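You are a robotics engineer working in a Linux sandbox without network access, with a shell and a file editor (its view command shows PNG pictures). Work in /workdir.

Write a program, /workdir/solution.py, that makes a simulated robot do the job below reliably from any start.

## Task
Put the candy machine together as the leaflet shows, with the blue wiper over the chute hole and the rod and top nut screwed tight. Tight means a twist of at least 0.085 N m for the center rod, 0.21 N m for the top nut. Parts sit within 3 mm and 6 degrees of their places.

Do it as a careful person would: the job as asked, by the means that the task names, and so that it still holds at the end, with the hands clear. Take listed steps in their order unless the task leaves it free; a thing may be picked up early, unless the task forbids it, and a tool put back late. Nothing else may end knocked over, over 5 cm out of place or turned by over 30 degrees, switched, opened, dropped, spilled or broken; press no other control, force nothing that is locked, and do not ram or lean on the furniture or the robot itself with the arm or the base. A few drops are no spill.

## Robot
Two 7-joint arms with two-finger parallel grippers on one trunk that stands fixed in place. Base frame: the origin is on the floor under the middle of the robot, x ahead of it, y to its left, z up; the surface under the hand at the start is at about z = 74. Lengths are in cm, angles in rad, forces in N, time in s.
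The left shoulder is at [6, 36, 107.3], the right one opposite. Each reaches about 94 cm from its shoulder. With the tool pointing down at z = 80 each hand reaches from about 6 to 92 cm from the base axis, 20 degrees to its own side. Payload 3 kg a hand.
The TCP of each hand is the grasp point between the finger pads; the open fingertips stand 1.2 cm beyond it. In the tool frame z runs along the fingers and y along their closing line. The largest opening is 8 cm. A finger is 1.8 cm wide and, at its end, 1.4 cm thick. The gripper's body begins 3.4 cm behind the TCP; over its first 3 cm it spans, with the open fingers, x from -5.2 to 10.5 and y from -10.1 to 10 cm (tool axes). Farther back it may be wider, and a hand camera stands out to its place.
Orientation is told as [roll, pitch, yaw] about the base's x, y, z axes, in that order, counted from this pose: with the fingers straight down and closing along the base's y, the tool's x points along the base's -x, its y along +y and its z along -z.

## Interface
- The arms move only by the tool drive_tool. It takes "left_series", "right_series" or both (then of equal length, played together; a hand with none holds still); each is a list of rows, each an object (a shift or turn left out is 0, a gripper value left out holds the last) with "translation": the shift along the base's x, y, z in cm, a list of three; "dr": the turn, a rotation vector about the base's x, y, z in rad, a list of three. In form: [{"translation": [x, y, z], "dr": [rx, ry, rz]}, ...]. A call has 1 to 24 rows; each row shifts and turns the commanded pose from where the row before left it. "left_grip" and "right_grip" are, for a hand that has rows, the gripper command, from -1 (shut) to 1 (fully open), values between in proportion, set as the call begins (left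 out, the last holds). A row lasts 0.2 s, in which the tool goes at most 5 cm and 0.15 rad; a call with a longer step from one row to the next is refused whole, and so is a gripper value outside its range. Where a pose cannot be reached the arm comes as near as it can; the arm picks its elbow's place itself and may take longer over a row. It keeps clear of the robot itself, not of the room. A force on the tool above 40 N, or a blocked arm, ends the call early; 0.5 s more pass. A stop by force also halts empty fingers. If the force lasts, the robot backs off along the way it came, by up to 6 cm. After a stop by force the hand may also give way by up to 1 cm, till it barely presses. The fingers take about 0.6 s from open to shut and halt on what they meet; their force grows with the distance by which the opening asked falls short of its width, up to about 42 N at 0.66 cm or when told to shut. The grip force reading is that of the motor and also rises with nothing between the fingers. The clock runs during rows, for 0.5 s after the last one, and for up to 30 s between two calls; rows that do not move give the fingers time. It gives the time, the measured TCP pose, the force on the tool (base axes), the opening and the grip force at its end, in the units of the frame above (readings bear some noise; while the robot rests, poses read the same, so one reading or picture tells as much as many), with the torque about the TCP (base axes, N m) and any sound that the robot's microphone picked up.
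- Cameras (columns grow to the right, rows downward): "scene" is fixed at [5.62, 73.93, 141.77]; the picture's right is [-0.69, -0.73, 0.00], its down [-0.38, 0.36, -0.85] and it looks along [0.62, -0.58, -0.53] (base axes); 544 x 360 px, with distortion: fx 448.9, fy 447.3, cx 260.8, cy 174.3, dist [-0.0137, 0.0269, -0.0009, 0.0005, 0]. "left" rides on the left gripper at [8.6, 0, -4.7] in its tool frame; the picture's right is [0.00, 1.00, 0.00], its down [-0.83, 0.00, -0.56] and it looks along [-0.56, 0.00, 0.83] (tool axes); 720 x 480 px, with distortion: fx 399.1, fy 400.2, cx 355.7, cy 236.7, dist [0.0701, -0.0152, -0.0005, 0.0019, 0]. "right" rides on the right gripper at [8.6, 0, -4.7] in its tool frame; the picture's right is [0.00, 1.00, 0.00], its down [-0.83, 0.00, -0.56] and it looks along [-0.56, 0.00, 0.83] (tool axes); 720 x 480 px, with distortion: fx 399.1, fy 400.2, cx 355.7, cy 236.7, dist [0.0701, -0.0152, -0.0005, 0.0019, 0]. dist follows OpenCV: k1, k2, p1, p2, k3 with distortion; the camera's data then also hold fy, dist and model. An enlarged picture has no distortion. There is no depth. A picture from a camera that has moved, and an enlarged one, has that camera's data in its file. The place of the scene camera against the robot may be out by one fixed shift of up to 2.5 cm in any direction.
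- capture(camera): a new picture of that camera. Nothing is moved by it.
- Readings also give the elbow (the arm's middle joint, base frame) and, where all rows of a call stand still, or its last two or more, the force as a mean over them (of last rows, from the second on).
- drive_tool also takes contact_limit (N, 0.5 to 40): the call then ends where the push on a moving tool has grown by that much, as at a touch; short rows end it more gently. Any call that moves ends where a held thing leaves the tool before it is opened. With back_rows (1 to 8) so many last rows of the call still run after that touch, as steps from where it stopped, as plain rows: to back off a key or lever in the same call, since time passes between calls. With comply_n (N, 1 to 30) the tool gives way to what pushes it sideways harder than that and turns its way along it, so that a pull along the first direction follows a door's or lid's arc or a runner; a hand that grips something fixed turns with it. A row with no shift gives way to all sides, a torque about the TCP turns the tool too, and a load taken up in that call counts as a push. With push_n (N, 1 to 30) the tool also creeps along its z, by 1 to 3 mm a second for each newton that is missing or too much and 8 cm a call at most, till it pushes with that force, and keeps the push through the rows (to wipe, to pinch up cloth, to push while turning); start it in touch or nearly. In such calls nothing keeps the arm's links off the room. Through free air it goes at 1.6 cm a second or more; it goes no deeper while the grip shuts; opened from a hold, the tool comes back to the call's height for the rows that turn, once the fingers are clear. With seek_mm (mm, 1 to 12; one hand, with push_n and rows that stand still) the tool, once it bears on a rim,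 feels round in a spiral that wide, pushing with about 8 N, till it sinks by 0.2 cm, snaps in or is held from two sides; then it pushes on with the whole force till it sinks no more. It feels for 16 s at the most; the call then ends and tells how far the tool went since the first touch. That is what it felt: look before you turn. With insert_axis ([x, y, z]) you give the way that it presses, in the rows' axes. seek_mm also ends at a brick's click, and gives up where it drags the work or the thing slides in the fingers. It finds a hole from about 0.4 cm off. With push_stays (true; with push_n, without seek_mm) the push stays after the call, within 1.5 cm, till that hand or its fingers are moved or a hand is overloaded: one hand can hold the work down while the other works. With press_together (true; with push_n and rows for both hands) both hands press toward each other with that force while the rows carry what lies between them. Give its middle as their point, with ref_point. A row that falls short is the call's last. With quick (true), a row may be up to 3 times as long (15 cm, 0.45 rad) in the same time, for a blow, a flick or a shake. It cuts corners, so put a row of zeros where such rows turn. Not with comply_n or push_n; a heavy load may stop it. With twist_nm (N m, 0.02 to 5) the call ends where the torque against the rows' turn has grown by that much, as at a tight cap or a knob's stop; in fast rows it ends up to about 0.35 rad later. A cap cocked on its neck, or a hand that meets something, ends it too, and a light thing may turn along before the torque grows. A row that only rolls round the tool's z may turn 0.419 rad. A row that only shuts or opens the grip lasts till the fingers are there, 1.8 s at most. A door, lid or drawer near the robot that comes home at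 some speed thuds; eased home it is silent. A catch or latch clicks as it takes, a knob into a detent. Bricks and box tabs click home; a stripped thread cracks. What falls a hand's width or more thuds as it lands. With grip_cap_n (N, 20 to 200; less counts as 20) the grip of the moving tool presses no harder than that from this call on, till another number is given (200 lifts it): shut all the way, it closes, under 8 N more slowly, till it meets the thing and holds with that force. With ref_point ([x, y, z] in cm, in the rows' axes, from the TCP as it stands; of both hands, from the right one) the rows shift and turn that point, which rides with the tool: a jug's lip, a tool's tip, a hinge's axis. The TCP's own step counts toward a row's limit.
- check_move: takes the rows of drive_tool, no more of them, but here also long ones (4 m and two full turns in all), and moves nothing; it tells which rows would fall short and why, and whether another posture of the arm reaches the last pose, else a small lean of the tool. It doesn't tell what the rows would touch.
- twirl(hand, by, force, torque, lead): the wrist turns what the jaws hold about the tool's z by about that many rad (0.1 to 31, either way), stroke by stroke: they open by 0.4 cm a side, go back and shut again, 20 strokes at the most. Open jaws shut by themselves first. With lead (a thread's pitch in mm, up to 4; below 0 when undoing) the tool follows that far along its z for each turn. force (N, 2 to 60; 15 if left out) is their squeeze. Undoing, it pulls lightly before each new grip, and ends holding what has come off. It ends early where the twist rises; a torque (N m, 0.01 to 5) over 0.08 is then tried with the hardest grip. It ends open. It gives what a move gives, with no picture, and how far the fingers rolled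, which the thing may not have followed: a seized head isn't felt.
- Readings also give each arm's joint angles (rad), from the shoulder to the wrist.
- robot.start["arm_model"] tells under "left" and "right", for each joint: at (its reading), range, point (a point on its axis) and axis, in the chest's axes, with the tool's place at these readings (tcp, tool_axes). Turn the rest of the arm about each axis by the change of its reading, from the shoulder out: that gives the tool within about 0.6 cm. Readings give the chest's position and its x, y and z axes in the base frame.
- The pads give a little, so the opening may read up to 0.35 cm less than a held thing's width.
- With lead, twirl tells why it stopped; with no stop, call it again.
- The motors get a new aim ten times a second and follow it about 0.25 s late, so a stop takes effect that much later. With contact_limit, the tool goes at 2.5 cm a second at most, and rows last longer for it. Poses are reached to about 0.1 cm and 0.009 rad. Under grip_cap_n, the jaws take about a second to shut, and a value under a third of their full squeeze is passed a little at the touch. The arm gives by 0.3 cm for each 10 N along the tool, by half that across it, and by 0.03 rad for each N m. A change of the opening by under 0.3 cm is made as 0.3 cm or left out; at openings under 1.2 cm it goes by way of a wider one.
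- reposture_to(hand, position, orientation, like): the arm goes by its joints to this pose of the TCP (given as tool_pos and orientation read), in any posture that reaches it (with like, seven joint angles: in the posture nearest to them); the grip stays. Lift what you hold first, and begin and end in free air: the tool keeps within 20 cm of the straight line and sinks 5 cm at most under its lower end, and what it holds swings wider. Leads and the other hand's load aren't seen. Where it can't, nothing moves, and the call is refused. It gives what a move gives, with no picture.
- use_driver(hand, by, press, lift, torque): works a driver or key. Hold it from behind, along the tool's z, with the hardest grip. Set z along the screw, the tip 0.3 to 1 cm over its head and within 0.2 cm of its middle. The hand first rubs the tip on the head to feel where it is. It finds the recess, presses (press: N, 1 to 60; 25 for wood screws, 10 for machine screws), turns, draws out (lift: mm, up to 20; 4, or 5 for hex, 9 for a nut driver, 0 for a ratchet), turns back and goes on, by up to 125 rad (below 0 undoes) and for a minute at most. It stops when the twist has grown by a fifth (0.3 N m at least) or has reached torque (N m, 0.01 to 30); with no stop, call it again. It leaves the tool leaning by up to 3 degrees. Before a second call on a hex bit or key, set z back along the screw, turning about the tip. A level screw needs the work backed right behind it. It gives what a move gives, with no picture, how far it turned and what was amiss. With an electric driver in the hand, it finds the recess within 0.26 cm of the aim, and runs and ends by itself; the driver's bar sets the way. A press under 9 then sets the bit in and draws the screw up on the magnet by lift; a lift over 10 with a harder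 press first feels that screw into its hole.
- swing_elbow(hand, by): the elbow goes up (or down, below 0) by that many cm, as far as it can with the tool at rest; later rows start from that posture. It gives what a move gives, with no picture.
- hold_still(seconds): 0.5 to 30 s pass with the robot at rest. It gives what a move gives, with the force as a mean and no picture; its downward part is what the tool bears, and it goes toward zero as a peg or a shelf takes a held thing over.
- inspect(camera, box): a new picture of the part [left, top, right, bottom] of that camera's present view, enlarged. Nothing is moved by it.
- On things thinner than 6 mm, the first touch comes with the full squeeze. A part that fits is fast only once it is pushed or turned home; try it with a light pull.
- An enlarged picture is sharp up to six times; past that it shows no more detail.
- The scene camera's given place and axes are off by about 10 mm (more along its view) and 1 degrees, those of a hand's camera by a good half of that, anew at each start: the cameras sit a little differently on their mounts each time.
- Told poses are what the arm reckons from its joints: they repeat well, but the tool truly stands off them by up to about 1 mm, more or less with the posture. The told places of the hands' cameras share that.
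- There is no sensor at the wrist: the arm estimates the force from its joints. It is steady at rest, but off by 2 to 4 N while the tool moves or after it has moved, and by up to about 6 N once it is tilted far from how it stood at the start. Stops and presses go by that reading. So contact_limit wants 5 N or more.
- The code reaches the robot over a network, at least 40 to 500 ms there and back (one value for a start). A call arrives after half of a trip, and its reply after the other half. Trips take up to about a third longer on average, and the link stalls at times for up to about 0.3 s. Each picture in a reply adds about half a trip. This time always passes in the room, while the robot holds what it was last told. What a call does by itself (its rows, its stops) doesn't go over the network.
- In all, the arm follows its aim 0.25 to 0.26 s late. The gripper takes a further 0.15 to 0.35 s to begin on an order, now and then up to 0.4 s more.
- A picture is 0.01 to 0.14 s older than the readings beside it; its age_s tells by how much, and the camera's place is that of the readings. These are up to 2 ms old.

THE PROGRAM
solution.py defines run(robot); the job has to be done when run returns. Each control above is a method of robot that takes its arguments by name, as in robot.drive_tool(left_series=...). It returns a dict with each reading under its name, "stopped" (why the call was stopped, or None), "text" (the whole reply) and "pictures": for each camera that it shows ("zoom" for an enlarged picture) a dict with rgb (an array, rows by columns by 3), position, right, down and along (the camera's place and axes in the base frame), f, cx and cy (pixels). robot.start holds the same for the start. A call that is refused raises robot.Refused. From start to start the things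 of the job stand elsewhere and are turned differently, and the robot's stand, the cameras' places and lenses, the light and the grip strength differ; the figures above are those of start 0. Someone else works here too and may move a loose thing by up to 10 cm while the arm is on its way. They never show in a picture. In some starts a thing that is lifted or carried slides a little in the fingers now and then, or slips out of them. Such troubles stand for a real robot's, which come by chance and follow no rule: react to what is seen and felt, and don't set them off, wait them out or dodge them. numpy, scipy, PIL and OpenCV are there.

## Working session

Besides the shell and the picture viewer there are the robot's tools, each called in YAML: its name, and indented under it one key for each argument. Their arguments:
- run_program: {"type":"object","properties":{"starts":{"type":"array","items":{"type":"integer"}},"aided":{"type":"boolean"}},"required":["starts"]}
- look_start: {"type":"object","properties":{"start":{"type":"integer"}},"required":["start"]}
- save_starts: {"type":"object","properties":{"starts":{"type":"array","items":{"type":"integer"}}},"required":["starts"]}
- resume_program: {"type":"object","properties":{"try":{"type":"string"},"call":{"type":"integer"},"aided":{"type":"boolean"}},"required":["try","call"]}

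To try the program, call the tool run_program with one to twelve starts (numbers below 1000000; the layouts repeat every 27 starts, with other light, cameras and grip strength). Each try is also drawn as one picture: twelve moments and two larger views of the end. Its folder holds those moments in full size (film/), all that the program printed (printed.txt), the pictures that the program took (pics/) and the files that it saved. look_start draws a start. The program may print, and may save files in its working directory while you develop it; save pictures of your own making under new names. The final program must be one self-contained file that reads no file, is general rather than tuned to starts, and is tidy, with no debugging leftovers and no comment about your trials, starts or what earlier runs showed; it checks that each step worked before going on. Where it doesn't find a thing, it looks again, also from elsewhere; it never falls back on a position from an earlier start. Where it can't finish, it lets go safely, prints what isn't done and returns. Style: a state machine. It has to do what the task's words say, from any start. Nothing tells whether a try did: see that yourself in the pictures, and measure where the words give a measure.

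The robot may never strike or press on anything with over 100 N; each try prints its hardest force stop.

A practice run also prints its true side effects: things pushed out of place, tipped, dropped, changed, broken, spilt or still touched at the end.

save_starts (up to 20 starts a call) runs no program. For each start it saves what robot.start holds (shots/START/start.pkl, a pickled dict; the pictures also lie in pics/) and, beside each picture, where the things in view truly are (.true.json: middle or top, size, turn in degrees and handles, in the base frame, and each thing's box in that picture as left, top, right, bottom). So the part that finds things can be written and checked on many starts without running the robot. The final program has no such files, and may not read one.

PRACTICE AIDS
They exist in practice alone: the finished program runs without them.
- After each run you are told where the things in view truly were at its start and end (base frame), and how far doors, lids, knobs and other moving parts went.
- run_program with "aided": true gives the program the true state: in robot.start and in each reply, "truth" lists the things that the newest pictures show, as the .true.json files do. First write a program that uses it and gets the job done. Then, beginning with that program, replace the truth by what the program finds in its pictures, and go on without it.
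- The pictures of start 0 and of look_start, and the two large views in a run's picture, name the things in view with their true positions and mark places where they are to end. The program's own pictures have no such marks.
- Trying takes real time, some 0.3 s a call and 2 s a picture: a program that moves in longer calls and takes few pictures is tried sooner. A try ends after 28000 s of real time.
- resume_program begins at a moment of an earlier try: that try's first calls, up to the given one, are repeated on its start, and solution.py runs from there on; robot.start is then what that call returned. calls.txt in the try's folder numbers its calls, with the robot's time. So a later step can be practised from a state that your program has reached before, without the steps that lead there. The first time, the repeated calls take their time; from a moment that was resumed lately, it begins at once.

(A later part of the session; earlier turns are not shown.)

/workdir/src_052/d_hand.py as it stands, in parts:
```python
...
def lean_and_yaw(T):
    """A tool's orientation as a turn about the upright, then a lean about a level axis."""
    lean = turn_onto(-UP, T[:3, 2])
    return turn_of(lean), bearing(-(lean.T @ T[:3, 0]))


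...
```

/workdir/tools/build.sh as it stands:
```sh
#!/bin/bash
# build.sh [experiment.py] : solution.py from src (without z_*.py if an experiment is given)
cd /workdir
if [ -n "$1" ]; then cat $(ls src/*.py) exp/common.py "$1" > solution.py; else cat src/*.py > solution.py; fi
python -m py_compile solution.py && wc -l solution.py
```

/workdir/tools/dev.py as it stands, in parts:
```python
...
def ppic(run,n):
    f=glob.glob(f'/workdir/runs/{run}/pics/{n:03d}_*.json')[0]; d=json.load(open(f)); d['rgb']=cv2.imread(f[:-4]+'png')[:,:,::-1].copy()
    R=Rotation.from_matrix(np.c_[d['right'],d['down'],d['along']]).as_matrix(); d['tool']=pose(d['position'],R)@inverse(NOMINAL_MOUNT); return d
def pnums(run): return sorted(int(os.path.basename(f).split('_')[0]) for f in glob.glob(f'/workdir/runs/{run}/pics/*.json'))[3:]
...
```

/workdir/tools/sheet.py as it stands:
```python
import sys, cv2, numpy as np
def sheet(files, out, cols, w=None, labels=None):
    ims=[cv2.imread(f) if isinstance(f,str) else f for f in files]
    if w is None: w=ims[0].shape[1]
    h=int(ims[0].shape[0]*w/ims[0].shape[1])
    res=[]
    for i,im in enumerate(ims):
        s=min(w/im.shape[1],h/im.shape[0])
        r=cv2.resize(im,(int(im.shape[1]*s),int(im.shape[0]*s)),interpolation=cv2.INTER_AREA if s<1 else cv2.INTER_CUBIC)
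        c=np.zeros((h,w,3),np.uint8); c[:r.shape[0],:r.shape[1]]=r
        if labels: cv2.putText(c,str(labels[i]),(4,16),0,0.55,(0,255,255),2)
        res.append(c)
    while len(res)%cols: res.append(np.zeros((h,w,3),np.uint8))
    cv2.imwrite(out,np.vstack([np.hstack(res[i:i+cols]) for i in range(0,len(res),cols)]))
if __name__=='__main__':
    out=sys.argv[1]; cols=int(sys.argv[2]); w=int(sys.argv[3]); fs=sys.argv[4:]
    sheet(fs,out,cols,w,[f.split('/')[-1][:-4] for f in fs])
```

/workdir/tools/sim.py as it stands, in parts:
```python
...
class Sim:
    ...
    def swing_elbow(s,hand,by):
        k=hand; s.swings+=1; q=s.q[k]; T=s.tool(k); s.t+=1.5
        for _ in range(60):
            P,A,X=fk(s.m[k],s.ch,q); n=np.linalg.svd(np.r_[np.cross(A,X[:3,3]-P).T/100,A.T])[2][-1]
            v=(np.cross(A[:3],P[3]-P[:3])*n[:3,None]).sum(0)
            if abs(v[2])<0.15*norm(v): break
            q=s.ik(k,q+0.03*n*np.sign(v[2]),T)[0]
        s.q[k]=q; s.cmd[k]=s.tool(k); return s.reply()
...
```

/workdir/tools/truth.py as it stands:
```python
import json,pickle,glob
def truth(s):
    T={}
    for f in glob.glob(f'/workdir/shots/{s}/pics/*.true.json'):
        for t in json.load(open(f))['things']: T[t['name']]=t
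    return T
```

run_program:
  starts: [1023,1024,1025,1026,1027,1028,1029,1030,1031,1032,1033,1034]

```text
start 1023: the program ran to its end; ended at 1494 s after 841 calls; force stops 0; side effects: none; picture: runs/052_start1023/film.png
truly, at the start (base frame, cm): drive gear middle [77.6, -8.0, 76.3], turned -5.0 degrees; portion wheel middle [65.6, -3.8, 76.1], turned -110.0 degrees; wiper middle [79.9, -31.6, 75.4], turned 48.0 degrees; globe middle [69.9, 49.9, 80.5], turned -169.0 degrees; globe lid middle [74.4, 26.3, 75.7], turned 16.0 degrees; catch dish middle [60.5, 24.3, 75.6], turned -178.0 degrees; center rod middle [73.0, -26.5, 80.3], turned 0.0 degrees; top nut middle [62.5, -19.4, 76.0], turned 134.0 degrees; wheel board middle [68.0, -15.5, 75.1], turned -90.0 degrees; candy machine base middle [70.8, 10.2, 80.5], turned -90.0 degrees; candy machine handle middle [74.0, 3.4, 78.1], turned to -720.0 degrees (shut -720.0, open 720.0); globe board middle [71.5, 38.9, 74.4], turned -89.0 degrees; candy machine leaflet middle [94.4, 10.7, 87.3], turned -91.0 degrees
truly, at the end (base frame, cm): drive gear middle [74.1, 10.2, 82.4], turned 29.0 degrees; portion wheel middle [74.0, 10.1, 83.0], turned -30.0 degrees; wiper middle [72.4, 10.2, 85.1], turned -89.0 degrees; globe middle [74.1, 10.2, 89.2], turned -138.0 degrees; globe lid middle [74.0, 10.1, 95.0], turned -125.0 degrees; catch dish middle [64.7, 10.4, 76.0], turned -26.0 degrees; center rod middle [74.0, 10.2, 91.5], turned 118.0 degrees; top nut middle [74.0, 10.2, 96.9], turned 78.0 degrees; globe board middle [71.5, 38.9, 74.4], turned -89.0 degrees
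truly, parts that move: candy machine handle turns from -720 (shut) to 720 (open) degrees: -720 at the start, -720 to -720 on the way, -720 at the end
pick: the wheel is no longer where it was
set_down: the right hand was stopped on its way: stopped in row 2 (right hand): the arm was blocked; the commanded pose is now the measured one
set_down: the right hand was stopped on its way: stopped in row 2 (right hand): the arm was blocked; the commanded pose is now the measured one
set_down: the right hand was stopped on its way: stopped in row 2 (right hand): the arm was blocked; the commanded pose is now the measured one
set_down: the right hand was stopped on its way: stopped in row 2 (right hand): the arm was blocked (forearm on something outside); the commanded pose is now the measured one
locate: no way leads the right hand home
locate: no way leads the right hand home
locate: no way leads the right hand home

start 1024: the program ran to its end; ended at 1479 s after 924 calls; force stops 0; side effects: none; picture: runs/052_start1024/film.png
truly, at the start (base frame, cm): drive gear middle [64.2, -10.8, 76.3], turned -71.0 degrees; portion wheel middle [76.7, -15.2, 76.1], turned 107.0 degrees; wiper middle [70.0, -31.0, 75.8], turned -13.0 degrees; globe middle [73.3, 46.0, 80.5], turned 113.0 degrees; globe lid middle [81.9, 27.1, 75.7], turned 37.0 degrees; catch dish middle [70.4, 29.6, 75.9], turned 125.0 degrees; center rod middle [79.6, -30.0, 80.3], turned 12.0 degrees; top nut middle [82.8, -24.7, 76.0], turned -77.0 degrees; candy machine base middle [75.8, 5.2, 80.5], turned -90.0 degrees; wheel board middle [72.4, -20.3, 75.1], turned -78.0 degrees; candy machine handle middle [79.0, -1.6, 78.1], turned to -720.0 degrees (shut -720.0, open 720.0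); globe board middle [72.7, 35.1, 74.4], turned -80.0 degrees; candy machine leaflet middle [98.2, 6.0, 87.3], turned -90.0 degrees
truly, at the end (base frame, cm): drive gear middle [79.0, 5.3, 82.4], turned -154.0 degrees; portion wheel middle [79.0, 5.2, 83.0], turned -150.0 degrees; wiper middle [77.5, 5.2, 85.1], turned -90.0 degrees; globe middle [79.1, 5.1, 89.2], turned -51.0 degrees; globe lid middle [79.1, 5.2, 95.0], turned 52.0 degrees; catch dish middle [69.6, 5.3, 76.0], turned -127.0 degrees; center rod middle [79.1, 5.2, 91.5], turned 132.0 degrees; globe board middle [72.7, 35.1, 74.4], turned -80.0 degrees
truly, parts that move: candy machine handle turns from -720 (shut) to 720 (open) degrees: -720 at the start, -720 to -720 on the way, -720 at the end
check: the wheel is 0.09 cm beside its seat, -0.01 cm above it and 6 degrees off
pick: the wiper is no longer where it was

start 1025: the program ran to its end; ended at 1268 s after 710 calls; force stops 0; side effects: none; picture: runs/052_start1025/film.png
truly, at the start (base frame, cm): drive gear middle [69.7, -25.7, 76.3], turned 7.0 degrees; portion wheel middle [75.4, -10.3, 76.1], turned 20.0 degrees; wiper middle [63.7, -9.2, 75.8], turned -92.0 degrees; globe middle [73.0, 35.3, 80.5], turned 80.0 degrees; globe lid middle [76.9, 18.6, 75.7], turned -105.0 degrees; catch dish middle [60.0, 23.4, 75.6], turned 90.0 degrees; center rod middle [75.3, -32.6, 80.3], turned -5.0 degrees; top nut middle [78.9, -22.2, 76.0], turned 161.0 degrees; wheel board middle [71.3, -21.3, 75.1], turned -95.0 degrees; candy machine base middle [70.8, 5.2, 80.5], turned -90.0 degrees; globe board middle [70.5, 31.4, 74.4], turned -86.0 degrees; candy machine handle middle [74.0, -1.6, 78.1], turned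 to -720.0 degrees (shut -720.0, open 720.0)
truly, at the end (base frame, cm): drive gear middle [74.0, 5.2, 82.4], turned 90.0 degrees; portion wheel middle [74.0, 5.2, 83.0], turned 30.0 degrees; wiper middle [72.5, 5.2, 85.1], turned -91.0 degrees; globe middle [74.0, 5.2, 89.2], turned -54.0 degrees; globe lid middle [74.0, 5.2, 95.0], turned 139.0 degrees; catch dish middle [64.6, 5.3, 76.0], turned -81.0 degrees; center rod middle [74.0, 5.2, 91.5], turned 129.0 degrees; top nut middle [74.0, 5.2, 96.9], turned -138.0 degrees; globe board middle [70.5, 31.4, 74.4], turned -86.0 degrees; wheel board middle [71.3, -21.3, 75.1], turned -95.0 degrees
truly, parts that move: candy machine handle turns from -720 (shut) to 720 (open) degrees: -720 at the start, -720 to -720 on the way, -720 at the end

start 1026: the program ran to its end; ended at 1371 s after 873 calls; force stops 0; side effects: none; picture: runs/052_start1026/film.png
truly, at the start (base frame, cm): drive gear middle [59.2, -18.5, 76.3], turned -175.0 degrees; portion wheel middle [67.2, -5.4, 76.1], turned 81.0 degrees; wiper middle [67.3, -31.2, 75.8], turned -75.0 degrees; globe middle [73.5, 50.7, 80.5], turned 146.0 degrees; globe lid middle [73.6, 23.8, 75.7], turned 106.0 degrees; catch dish middle [60.3, 25.9, 75.9], turned -144.0 degrees; center rod middle [74.1, -28.4, 80.3], turned 2.0 degrees; top nut middle [80.1, 0.3, 75.1], turned 89.0 degrees; candy machine base middle [70.8, 10.2, 80.5], turned -90.0 degrees; candy machine handle middle [74.0, 3.4, 78.1], turned to -720.0 degrees (shut -720.0, open 720.0); wheel board middle [68.6, -17.6, 75.1], turned -88.0 degrees
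truly, at the end (base frame, cm): portion wheel middle [74.0, 10.1, 83.0], turned 150.0 degrees; wiper middle [72.5, 10.1, 85.1], turned -88.0 degrees; globe middle [74.1, 10.2, 89.2], turned 6.0 degrees; globe lid middle [74.1, 10.1, 95.0], turned -30.0 degrees; catch dish middle [64.6, 10.3, 76.0], turned -166.0 degrees; center rod middle [74.0, 10.2, 91.5], turned 123.0 degrees; top nut middle [74.0, 10.2, 96.9], turned 0.0 degrees; globe board middle [67.5, 38.5, 74.4], turned -92.0 degrees; wheel board middle [68.2, -18.1, 75.2], turned -88.0 degrees
truly, parts that move: candy machine handle turns from -720 (shut) to 720 (open) degrees: -720 at the start, -720 to -720 on the way, -720 at the end
bring_out: the hand touched something on its way to the nut

start 1027: the program ran to its end; ended at 1343 s after 699 calls; force stops 0; side effects: none; picture: runs/052_start1027/film.png
truly, at the start (base frame, cm): drive gear middle [37.9, -44.6, 76.0], turned -150.0 degrees; portion wheel middle [46.9, -53.5, 76.1], turned 93.0 degrees; wiper middle [26.7, -63.3, 75.8], turned -41.0 degrees; globe middle [87.2, -8.7, 80.5], turned 85.0 degrees; globe lid middle [69.4, -18.8, 75.7], turned -92.0 degrees; catch dish middle [81.9, -26.9, 75.9], turned -79.0 degrees; center rod middle [35.4, -67.9, 80.3], turned -50.0 degrees; top nut middle [33.5, -71.7, 76.0], turned 102.0 degrees; wheel board middle [40.7, -57.0, 75.1], turned -140.0 degrees; globe board middle [77.0, -19.7, 74.4], turned -143.0 degrees; candy machine handle middle [58.3, -46.4, 78.1], turned to -720.0 degrees (shut -720.0, open 720.0); candy machine base middle [60.8, -39.3, 80.5], turned -135.0 degrees
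truly, at the end (base frame, cm): portion wheel middle [63.2, -41.6, 83.0], turned 164.0 degrees; wiper middle [62.2, -40.5, 85.1], turned -135.0 degrees; globe middle [63.3, -41.5, 89.2], turned 145.0 degrees; globe lid middle [63.2, -41.6, 95.0], turned 103.0 degrees; catch dish middle [56.7, -34.8, 76.0], turned -80.0 degrees; center rod middle [63.2, -41.6, 91.5], turned 77.0 degrees; top nut middle [63.2, -41.6, 96.9], turned -132.0 degrees; candy machine base middle [61.0, -39.3, 80.5], turned -136.0 degrees; candy machine handle middle [58.3, -46.4, 78.1], turned to -720.0 degrees (shut -720.0, open 720.0); candy machine leaflet middle [77.2, -55.5, 87.3], turned -133.0 degrees
truly, parts that move: candy machine handle turns from -720 (shut) to 720 (open) degrees: -720 at the start, -720 to -720 on the way, -720 at the end

start 1028: the program ran to its end; ended at 1333 s after 816 calls; force stops 0; side effects: none; picture: runs/052_start1028/film.png
truly, at the start (base frame, cm): drive gear middle [81.4, -18.1, 75.9], turned -108.0 degrees; portion wheel middle [58.2, -5.0, 75.9], turned 99.0 degrees; wiper middle [67.6, -27.1, 75.8], turned -19.0 degrees; globe middle [76.2, 49.1, 80.5], turned 115.0 degrees; globe lid middle [75.7, 28.7, 75.7], turned 142.0 degrees; catch dish middle [61.6, 30.9, 75.9], turned -98.0 degrees; center rod middle [74.8, -27.3, 80.3], turned 0.0 degrees; top nut middle [84.2, -1.5, 75.1], turned 101.0 degrees; candy machine base middle [70.8, 10.2, 80.5], turned -90.0 degrees; globe board middle [68.8, 41.0, 74.4], turned -94.0 degrees; candy machine handle middle [74.0, 3.4, 78.1], turned to -720.0 degrees (shut -720.0, open 720.0); candy machine leaflet middle [94.9, 12.2, 87.3], turned -89.0 degrees; wheel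 board middle [69.8, -16.3, 75.1], turned -90.0 degrees
truly, at the end (base frame, cm): drive gear middle [74.1, 10.2, 82.4], turned -91.0 degrees; portion wheel middle [74.1, 10.2, 83.0], turned 149.0 degrees; wiper middle [72.6, 10.2, 85.1], turned -90.0 degrees; globe middle [74.1, 10.2, 89.2], turned 0.0 degrees; globe lid middle [74.1, 10.2, 95.0], turned -16.0 degrees; catch dish middle [64.8, 10.3, 76.0], turned -175.0 degrees; center rod middle [74.1, 10.2, 91.5], turned 133.0 degrees; top nut middle [74.1, 10.2, 96.9], turned 151.0 degrees; globe board middle [68.8, 41.0, 74.4], turned -94.0 degrees
truly, parts that move: candy machine handle turns from -720 (shut) to 720 (open) degrees: -720 at the start, -720 to -720 on the way, -720 at the end

start 1029: the program ran to its end; ended at 1237 s after 745 calls; force stops 0; side effects: none; picture: runs/052_start1029/film.png
truly, at the start (base frame, cm): drive gear middle [78.4, -11.9, 76.3], turned 47.0 degrees; portion wheel middle [64.6, -9.0, 76.1], turned 79.0 degrees; wiper middle [68.5, -37.8, 75.5], turned -90.0 degrees; globe middle [65.9, 41.2, 80.5], turned -18.0 degrees; globe lid middle [80.6, 30.4, 75.7], turned -38.0 degrees; catch dish middle [65.6, 21.1, 75.9], turned 172.0 degrees; center rod middle [79.2, -31.6, 80.3], turned 3.0 degrees; top nut middle [86.1, -36.8, 75.1], turned -162.0 degrees; candy machine base middle [75.8, 5.2, 80.5], turned -90.0 degrees; candy machine handle middle [79.0, -1.6, 78.1], turned to -720.0 degrees (shut -720.0, open 720.0); globe board middle [74.4, 33.7, 74.4], turned -93.0 degrees; candy machine leaflet middle [97.7, 6.5, 87.3], turned -88.0 degrees; wheel board middle [73.7, -20.8, 75.1], turned -87.0 degrees
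truly, at the end (base frame, cm): portion wheel middle [79.1, 5.1, 83.0], turned 90.0 degrees; wiper middle [77.5, 5.2, 85.1], turned -90.0 degrees; globe middle [79.1, 5.1, 89.2], turned -180.0 degrees; globe lid middle [79.0, 5.1, 95.0], turned -21.0 degrees; catch dish middle [69.7, 5.2, 76.0], turned 155.0 degrees; center rod middle [79.1, 5.2, 91.5], turned 136.0 degrees; top nut middle [79.1, 5.2, 96.9], turned -179.0 degrees; globe board middle [74.4, 33.7, 74.4], turned -93.0 degrees
truly, parts that move: candy machine handle turns from -720 (shut) to 720 (open) degrees: -720 at the start, -720 to -720 on the way, -720 at the end

start 1030: the program ran to its end; ended at 1387 s after 866 calls; force stops 1, the hardest at 40 N; side effects: none; picture: runs/052_start1030/film.png
truly, at the start (base frame, cm): drive gear middle [78.2, -3.8, 76.1], turned 24.0 degrees; portion wheel middle [75.2, -18.9, 76.1], turned -20.0 degrees; wiper middle [62.8, -31.8, 75.8], turned -101.0 degrees; globe middle [81.1, 47.4, 80.4], turned -37.0 degrees; globe lid middle [74.5, 22.8, 75.7], turned 155.0 degrees; catch dish middle [58.1, 36.8, 75.7], turned -107.0 degrees; center rod middle [76.2, -28.1, 80.3], turned 9.0 degrees; top nut middle [61.4, -10.9, 76.0], turned -37.0 degrees; candy machine base middle [70.8, 10.2, 80.5], turned -90.0 degrees; candy machine handle middle [74.0, 3.4, 78.1], turned to -720.0 degrees (shut -720.0, open 720.0); wheel board middle [69.6, -18.0, 75.1], turned -81.0 degrees; globe board middle [69.1, 38.4, 74.4], turned -96.0 degrees
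truly, at the end (base frame, cm): portion wheel middle [74.0, 10.0, 83.0], turned 90.0 degrees; wiper middle [72.4, 10.1, 85.1], turned -89.0 degrees; globe middle [74.0, 10.0, 89.2], turned 30.0 degrees; globe lid middle [74.0, 10.1, 95.0], turned -173.0 degrees; catch dish middle [64.6, 10.2, 76.0], turned 96.0 degrees; center rod middle [73.9, 10.1, 91.5], turned 154.0 degrees; top nut middle [73.9, 10.1, 96.9], turned -98.0 degrees; globe board middle [69.1, 38.4, 74.4], turned -96.0 degrees
truly, parts that move: candy machine handle turns from -720 (shut) to 720 (open) degrees: -720 at the start, -720 to -720 on the way, -720 at the end
set_down: the gear slipped out of the fingers
pick: the nut is no longer where it was
pick: the dish slipped out of the fingers

start 1031: the program ran to its end; ended at 1296 s after 760 calls; force stops 0; side effects: none; picture: runs/052_start1031/film.png
truly, at the start (base frame, cm): drive gear middle [58.4, -6.5, 76.3], turned 111.0 degrees; portion wheel middle [75.8, -17.0, 76.1], turned 104.0 degrees; wiper middle [63.3, -38.8, 75.4], turned 17.0 degrees; globe middle [68.4, 47.8, 80.5], turned -26.0 degrees; globe lid middle [76.0, 17.5, 75.6], turned -178.0 degrees; catch dish middle [66.3, 28.9, 75.9], turned 28.0 degrees; center rod middle [71.8, -32.7, 80.3], turned -2.0 degrees; top nut middle [81.0, -29.3, 75.1], turned 103.0 degrees; candy machine base middle [70.8, 5.2, 80.5], turned -90.0 degrees; candy machine handle middle [74.0, -1.6, 78.1], turned to -720.0 degrees (shut -720.0, open 720.0); globe board middle [72.1, 33.4, 74.4], turned -89.0 degrees; wheel board middle [67.2, -21.6, 75.1], turned -92.0 degrees; candy machine leaflet middle [95.2, 5.9, 87.3], turned -90.0 degrees
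truly, at the end (base frame, cm): portion wheel middle [74.0, 5.3, 83.0], turned -150.0 degrees; wiper middle [72.5, 5.3, 85.1], turned -91.0 degrees; globe middle [74.0, 5.3, 89.2], turned 171.0 degrees; globe lid middle [74.0, 5.3, 95.0], turned 174.0 degrees; catch dish middle [64.7, 5.4, 76.0], turned 142.0 degrees; center rod middle [74.0, 5.3, 91.5], turned 136.0 degrees; top nut middle [74.0, 5.3, 96.9], turned 4.0 degrees; globe board middle [72.1, 33.4, 74.4], turned -89.0 degrees; wheel board middle [67.2, -21.6, 75.1], turned -92.0 degrees
truly, parts that move: candy machine handle turns from -720 (shut) to 720 (open) degrees: -720 at the start, -720 to -720 on the way, -720 at the end
pick: the globe slipped out of the fingers

start 1032: the program ran to its end; ended at 1758 s after 1061 calls; force stops 0; side effects: none; picture: runs/052_start1032/film.png
truly, at the start (base frame, cm): drive gear middle [74.6, -41.9, 75.9], turned 81.0 degrees; portion wheel middle [77.2, -18.8, 76.1], turned 21.0 degrees; wiper middle [63.0, -41.5, 75.6], turned -178.0 degrees; globe middle [83.6, 32.8, 80.2], turned 166.0 degrees; globe lid middle [80.4, 15.1, 75.7], turned -75.0 degrees; catch dish middle [69.6, 12.9, 75.9], turned -103.0 degrees; center rod middle [77.7, -35.1, 80.3], turned 9.0 degrees; top nut middle [82.0, -35.2, 76.0], turned 74.0 degrees; globe board middle [71.9, 24.6, 74.4], turned -85.0 degrees; candy machine base middle [75.8, 0.2, 80.5], turned -90.0 degrees; candy machine handle middle [79.0, -6.6, 78.1], turned to -720.0 degrees (shut -720.0, open 720.0); wheel board middle [71.0, -25.0, 75.1], turned -81.0 degrees
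truly, at the end (base frame, cm): drive gear middle [79.1, 0.1, 82.4], turned -151.0 degrees; portion wheel middle [79.1, 0.1, 83.0], turned 150.0 degrees; wiper middle [77.5, 0.2, 85.1], turned -92.0 degrees; globe middle [79.0, 0.1, 89.2], turned 91.0 degrees; globe lid middle [79.0, 0.1, 95.0], turned -51.0 degrees; catch dish middle [69.6, 0.3, 76.0], turned -109.0 degrees; center rod middle [79.0, 0.1, 91.5], turned 172.0 degrees; top nut middle [79.0, 0.1, 96.9], turned 121.0 degrees; wheel board middle [71.0, -25.0, 75.2], turned -81.0 degrees; globe board middle [71.9, 24.6, 74.4], turned -85.0 degrees
truly, parts that move: candy machine handle turns from -720 (shut) to 720 (open) degrees: -720 at the start, -720 to -720 on the way, -720 at the end
check: the wiper is 0.03 cm beside its seat, -0.05 cm above it and 6 degrees off
fit: the nut slipped out of the fingers
fit: the nut slipped out of the fingers
bring_out: the nut slipped out of the fingers

start 1033: the program ran to its end; ended at 1431 s after 840 calls; force stops 0; side effects: none; picture: runs/052_start1033/film.png
truly, at the start (base frame, cm): drive gear middle [85.2, -28.0, 76.2], turned 3.0 degrees; portion wheel middle [81.7, -11.1, 76.1], turned -19.0 degrees; wiper middle [71.0, -35.1, 75.8], turned 127.0 degrees; globe middle [70.1, 39.9, 80.5], turned 81.0 degrees; globe lid middle [79.6, 24.8, 75.7], turned -58.0 degrees; catch dish middle [83.2, 33.4, 75.9], turned 136.0 degrees; center rod middle [79.8, -33.9, 80.3], turned 3.0 degrees; top nut middle [69.6, -17.7, 76.0], turned 174.0 degrees; candy machine base middle [75.8, 5.2, 80.5], turned -90.0 degrees; candy machine handle middle [79.0, -1.6, 78.1], turned to -720.0 degrees (shut -720.0, open 720.0); candy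 machine leaflet middle [99.6, 5.2, 87.3], turned -90.0 degrees; globe board middle [74.0, 33.3, 74.4], turned -101.0 degrees
truly, at the end (base frame, cm): drive gear middle [79.1, 5.1, 82.4], turned 30.0 degrees; portion wheel middle [79.1, 5.1, 83.0], turned 30.0 degrees; wiper middle [77.6, 5.1, 85.1], turned -90.0 degrees; globe middle [79.1, 5.1, 89.2], turned -70.0 degrees; globe lid middle [79.1, 5.1, 95.0], turned 156.0 degrees; catch dish middle [69.6, 5.1, 76.0], turned -131.0 degrees; center rod middle [79.1, 5.1, 91.5], turned 128.0 degrees; top nut middle [79.1, 5.1, 96.9], turned -143.0 degrees; globe board middle [74.0, 33.3, 74.4], turned -101.0 degrees; wheel board middle [74.3, -23.1, 75.1], turned -87.0 degrees
truly, parts that move: candy machine handle turns from -720 (shut) to 720 (open) degrees: -720 at the start, -720 to -720 on the way, -720 at the end

start 1034: the program ran to its end; ended at 1687 s after 915 calls; force stops 0; side effects: none; picture: runs/052_start1034/film.png
truly, at the start (base frame, cm): drive gear middle [76.9, -28.2, 76.3], turned -137.0 degrees; portion wheel middle [78.5, -14.1, 76.1], turned 177.0 degrees; wiper middle [64.9, -37.0, 75.8], turned -17.0 degrees; globe middle [72.6, 47.9, 80.5], turned 94.0 degrees; globe lid middle [81.0, 22.0, 75.7], turned 61.0 degrees; catch dish middle [69.1, 23.4, 75.9], turned -20.0 degrees; center rod middle [79.0, -34.1, 80.3], turned 2.0 degrees; top nut middle [86.2, -33.6, 75.1], turned -86.0 degrees; wheel board middle [73.6, -23.3, 75.1], turned -88.0 degrees; candy machine base middle [75.8, 5.2, 80.5], turned -90.0 degrees; candy machine handle middle [79.0, -1.6, 78.1], turned to -720.0 degrees (shut -720.0, open 720.0)
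truly, at the end (base frame, cm): portion wheel middle [79.0, 5.3, 83.0], turned -150.0 degrees; wiper middle [77.5, 5.2, 85.1], turned -89.0 degrees; globe middle [79.0, 5.2, 89.2], turned -70.0 degrees; globe lid middle [79.0, 5.2, 95.0], turned 98.0 degrees; catch dish middle [69.6, 5.2, 76.0], turned 96.0 degrees; center rod middle [79.0, 5.2, 91.5], turned 146.0 degrees; top nut middle [79.0, 5.2, 96.9], turned -100.0 degrees; globe board middle [76.2, 35.3, 74.4], turned -99.0 degrees; wheel board middle [73.3, -23.6, 75.2], turned -90.0 degrees
truly, parts that move: candy machine handle turns from -720 (shut) to 720 (open) degrees: -720 at the start, -720 to -720 on the way, -720 at the end
check: the wiper is 0.03 cm beside its seat, 0.01 cm above it and 5 degrees off
pick: the hand touched something on its way to the nut
pick: the hand touched something on its way to the nut
pick: the hand touched something on its way to the nut
```

View /workdir/runs/052_start1023/film.png

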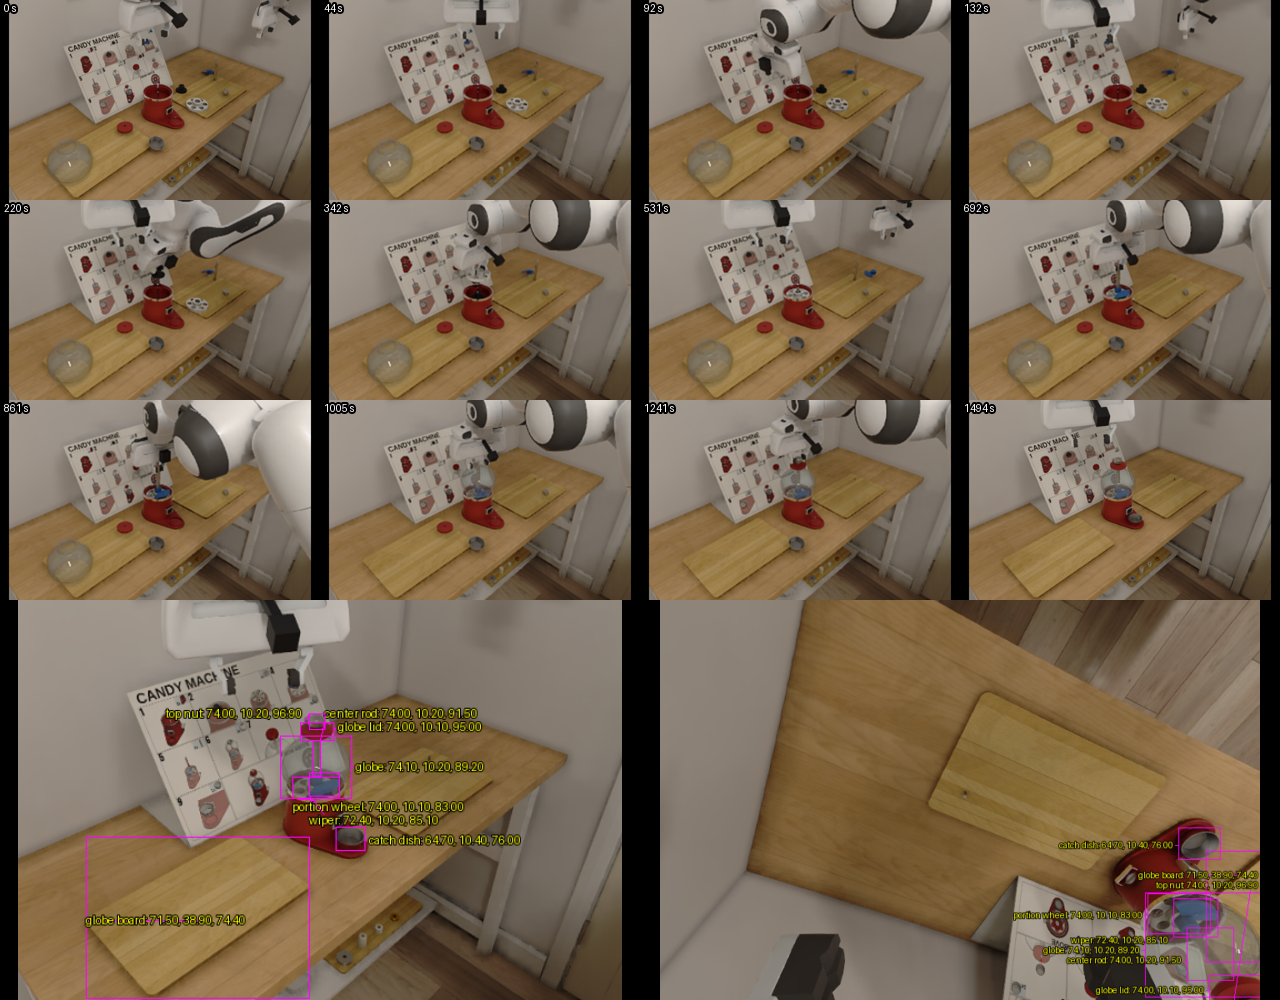

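```bash
cd /workdir
grep -v -E "drive_tool|hold_still|inspect|capture|check_move" runs/052_start1023/calls.txt | head -40; cat tools/plist.py; sed -n 170,330p runs/052_start1023/calls.txt | awk '{printf "%s:%s:%s ",$1,$2,substr($4,1,2)}'
```

```text
154 212.8 s swing_elbow
276 408.1 s swing_elbow
278 410.4 s swing_elbow
280 412.6 s swing_elbow
282 414.8 s swing_elbow
284 417.0 s swing_elbow
289 424.3 s swing_elbow
291 426.7 s swing_elbow
296 434.3 s swing_elbow
298 436.8 s swing_elbow
303 444.3 s swing_elbow
305 447.5 s swing_elbow
310 455.0 s swing_elbow
312 457.2 s swing_elbow
318 469.3 s swing_elbow
321 475.1 s swing_elbow
324 480.9 s swing_elbow
373 557.8 s swing_elbow
413 622.3 s swing_elbow
630 1057.7 s swing_elbow
814 1444.9 s swing_elbow
839 1488.0 s swing_elbow
840 1492.9 s reposture_to
from dev import *
run=sys.argv[1]; a,b=int(sys.argv[2]),int(sys.argv[3]); ims=[];lab=[]
for n in pnums(run):
    if a<=n<=b:
        d=ppic(run,n); ims.append(d['rgb'][:,:,::-1]); lab.append(f"{n} {d['tool'][:3,3].round().astype(int).tolist()}")
sheet(ims,'/tmp/o.png',int(sys.argv[4]) if len(sys.argv)>4 else 8,1600//(int(sys.argv[4]) if len(sys.argv)>4 else 8),lab); print(len(ims))
170:239.4:dr 171:241.6:dr 172:242.8:ho 173:243.1:in 174:244.4:ho 175:244.6:in 176:248.1:ho 177:248.3:in 178:251.2:dr 179:252.7:dr 180:253.0:ch 181:258.4:dr 182:258.6:ch 183:262.6:dr 184:263.8:ho 185:264.1:in 186:265.6:ch 187:269.7:dr 188:270.0:ch 189:272.9:dr 190:274.1:ho 191:274.4:ca 192:275.8:ho 193:276.0:in 194:277.9:ch 195:280.6:dr 196:280.9:ch 197:283.6:dr 198:284.9:ho 199:285.1:in 200:286.1:ch 201:287.8:dr 202:289.1:ho 203:289.3:ca 204:289.7:ch 205:292.4:dr 206:292.7:ch 207:295.2:dr 208:296.4:ho 209:296.7:ca 210:297.6:ch 211:299.1:dr 212:300.4:ho 213:300.6:in 214:301.0:ch 215:303.4:dr 216:303.7:ch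 217:307.0:dr 218:308.2:ho 219:308.5:in 220:314.4:dr 221:314.6:ch 222:316.4:dr 223:317.6:ho 224:317.9:in 225:321.7:dr 226:323.1:dr 227:324.6:dr 228:326.0:dr 229:327.3:dr 230:329.0:dr 231:330.6:dr 232:331.8:ho 233:332.1:in 234:333.5:ch 235:337.3:dr 236:338.2:dr 237:339.5:ho 238:339.7:in 239:342.2:ho 240:342.4:in 241:343.8:ho 242:344.0:in 243:349.4:dr 244:350.8:dr 245:352.1:dr 246:353.5:dr 247:355.9:dr 248:357.7:dr 249:361.4:dr 250:362.7:dr 251:364.9:dr 252:366.2:ho 253:366.4:in 254:367.9:ho 255:368.1:in 256:371.9:ho 257:372.2:in 258:378.7:dr 259:378.9:ch 260:382.0:dr 261:382.3:ch 262:385.6:dr 263:386.9:ho 264:387.1:in 265:390.5:dr 266:391.8:dr 267:393.4:dr 268:394.9:dr 269:396.2:dr 270:398.0:dr 271:399.5:dr 272:400.7:ho 273:401.0:in 274:403.9:ch 275:407.1:dr 276:408.1:sw 277:409.3:dr 278:410.4:sw 279:411.5:dr 280:412.6:sw 281:413.7:dr 282:414.8:sw 283:416.0:dr 284:417.0:sw 285:417.9:dr 286:419.6:dr 287:421.2:dr 288:423.2:ch 289:424.3:sw 290:425.6:dr 291:426.7:sw 292:427.7:dr 293:429.5:dr 294:431.1:dr 295:433.3:ch 296:434.3:sw 297:435.7:dr 298:436.8:sw 299:437.8:dr 300:439.6:dr 301:441.1:dr 302:443.3:ch 303:444.3:sw 304:446.5:dr 305:447.5:sw 306:448.5:dr 307:450.2:dr 308:451.9:dr 309:454.0:ch 310:455.0:sw 311:456.2:dr 312:457.2:sw 313:458.2:dr 314:460.5:dr 315:464.5:dr 316:465.8:dr 317:468.0:dr 318:469.3:sw 319:470.7:dr 320:473.8:dr 321:475.1:sw 322:476.5:dr 323:479.6:dr 324:480.9:sw 325:482.4:dr 326:485.6:dr 327:485.9:ch 328:489.2:dr 329:489.5:ch 330:491.3:dr 
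```

```bash
cd /workdir && cat > solution.py <<'E'
import pickle
def run(robot):
    s=robot.start
    print({k:v for k,v in s.items() if k.startswith('right')}, s.get('stopped'))
    r=robot.swing_elbow(hand='right',by=20); print(r['right_elbow'],r['right_joint angles'],r['stopped'],r['text'][-200:])
    r=robot.swing_elbow(hand='right',by=-1); print(r['right_elbow'],r['right_joint angles'],r['stopped'])
E
```

```text
(no output)
```

resume_program:
  try: "052_start1023"
  call: 283

```text
start 1023: the program ran to its end; ended at 418 s after 2 calls; force stops 0; side effects: candy wiper is still touched; picture: runs/053_start1023/film.png
truly, at the start (base frame, cm): drive gear middle [77.6, -8.0, 76.3], turned -5.0 degrees; portion wheel middle [65.6, -3.8, 76.1], turned -110.0 degrees; wiper middle [79.9, -31.6, 75.4], turned 48.0 degrees; globe middle [69.9, 49.9, 80.5], turned -169.0 degrees; globe lid middle [74.4, 26.3, 75.7], turned 16.0 degrees; catch dish middle [60.5, 24.3, 75.6], turned -178.0 degrees; center rod middle [73.0, -26.5, 80.3], turned 0.0 degrees; top nut middle [62.5, -19.4, 76.0], turned 134.0 degrees; wheel board middle [68.0, -15.5, 75.1], turned -90.0 degrees; candy machine base middle [70.8, 10.2, 80.5], turned -90.0 degrees; candy machine handle middle [74.0, 3.4, 78.1], turned to -720.0 degrees (shut -720.0, open 720.0); globe board middle [71.5, 38.9, 74.4], turned -89.0 degrees; candy machine leaflet middle [94.4, 10.7, 87.3], turned -91.0 degrees
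truly, at the end (base frame, cm): drive gear middle [74.0, 10.2, 82.4], turned 30.0 degrees; portion wheel middle [74.0, 10.2, 83.0], turned -30.0 degrees; wiper middle [71.8, -38.5, 79.5], turned 149.0 degrees; globe middle [69.9, 49.9, 80.5], turned -169.0 degrees; globe lid middle [74.4, 26.3, 75.7], turned 16.0 degrees; catch dish middle [60.5, 24.3, 75.6], turned -178.0 degrees; center rod middle [73.0, -26.5, 80.3], turned 0.0 degrees; top nut middle [62.5, -19.4, 76.0], turned 134.0 degrees; wheel board middle [68.0, -15.5, 75.1], turned -90.0 degrees; globe board middle [71.5, 38.9, 74.4], turned -89.0 degrees; candy machine handle middle [74.0, 3.4, 78.1], turned to -720.0 degrees (shut -720.0, open 720.0)
truly, parts that move: candy machine handle turns from -720 (shut) to 720 (open) degrees: -720 at the start, -720 to -720 on the way, -720 at the end
{'right_tool_pos': [71.02, -40.11, 80.41], 'right_orientation': [-0.018, -0.103, 1.855], 'right_force': [-0.5, -0.8, -0.8], 'right_wrist_torque': [0.09, 0.0, -0.04], 'right_width': 2.52, 'right_grip_force': 27.6, 'right_joint angles': [-0.304, 0.712, 0.239, 1.78, -0.084, 0.689, -1.908], 'right_elbow': [32.11, -42.11, 126.01], "right joints allow a turn about the tool's z of": [4.538, -2.094]} stopped in row 2 (right hand): the arm was blocked; the commanded pose is now the measured one
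[32.11, -42.11, 126.01] [-0.302, 0.714, 0.239, 1.778, -0.084, 0.689, -1.906] None as the arm can: row 1
the right forearm leant on something, up to 9 N
chest position: [-0.03, 0.02, 107.3]
chest axes: [[1.0, 0.0, 0.0003], [0.0, 1.0, -0.0003], [-0.0003, 0.0003, 1.0]]
stops so far: 1
[32.11, -42.11, 126.01] [-0.305, 0.714, 0.248, 1.778, -0.093, 0.693, -1.901] stopped (right hand): the arm was blocked; the commanded pose is now the measured one
```

```bash
cd /workdir && tools/build.sh; tools/py - <<'E'
from dev import *
for n in pnums('052_start1023'):
    if 255<n<375: d=ppic('052_start1023',n); ly=lean_and_yaw(d['tool']); print(n,d['tool'][:3,3].round(1),d['tool'][:3,2].round(2),np.degrees(ly[1]).round())
E
```

```text
2377 solution.py
260 [67.6 -8.5 83.4] [ 0. -0. -1.] -79.0
270 [67.7 -8.5 83.1] [ 0. -0. -1.] -79.0
275 [73.9 10.1 93.5] [ 0. -0. -1.] 0.0
278 [73.9 10.1 93.5] [ 0. -0. -1.] 0.0
280 [73.9 10.1 93.5] [ 0. -0. -1.] 0.0
292 [74.  10.3 90.5] [ 0. -0. -1.] 0.0
294 [74.  10.3 90.5] [ 0. -0. -1.] 0.0
296 [74.  10.3 90.5] [ 0. -0. -1.] 0.0
304 [ 79.1 -31.2  82.5] [-0.06  0.09 -0.99] 5.0
313 [ 78.9 -30.9  82.1] [-0.06  0.09 -0.99] 5.0
```

```bash
cd /workdir && ls && ls runs | tail -20 && wc -l solution.py && diff -r src src_052 && echo same
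```

```text
__pycache__
exp
pics
runs
shots
solution.py
src
src_019
src_022
src_023
src_024
src_031
src_033
src_034
src_044
src_046
src_048
src_052
start0
tools
048_start1019
048_start1020
048_start1021
048_start1022
049_start1000
050_start1000
051_start1000
052_start1023
052_start1024
052_start1025
052_start1026
052_start1027
052_start1028
052_start1029
052_start1030
052_start1031
052_start1032
052_start1033
052_start1034
053_start1023
2377 solution.py
same
```

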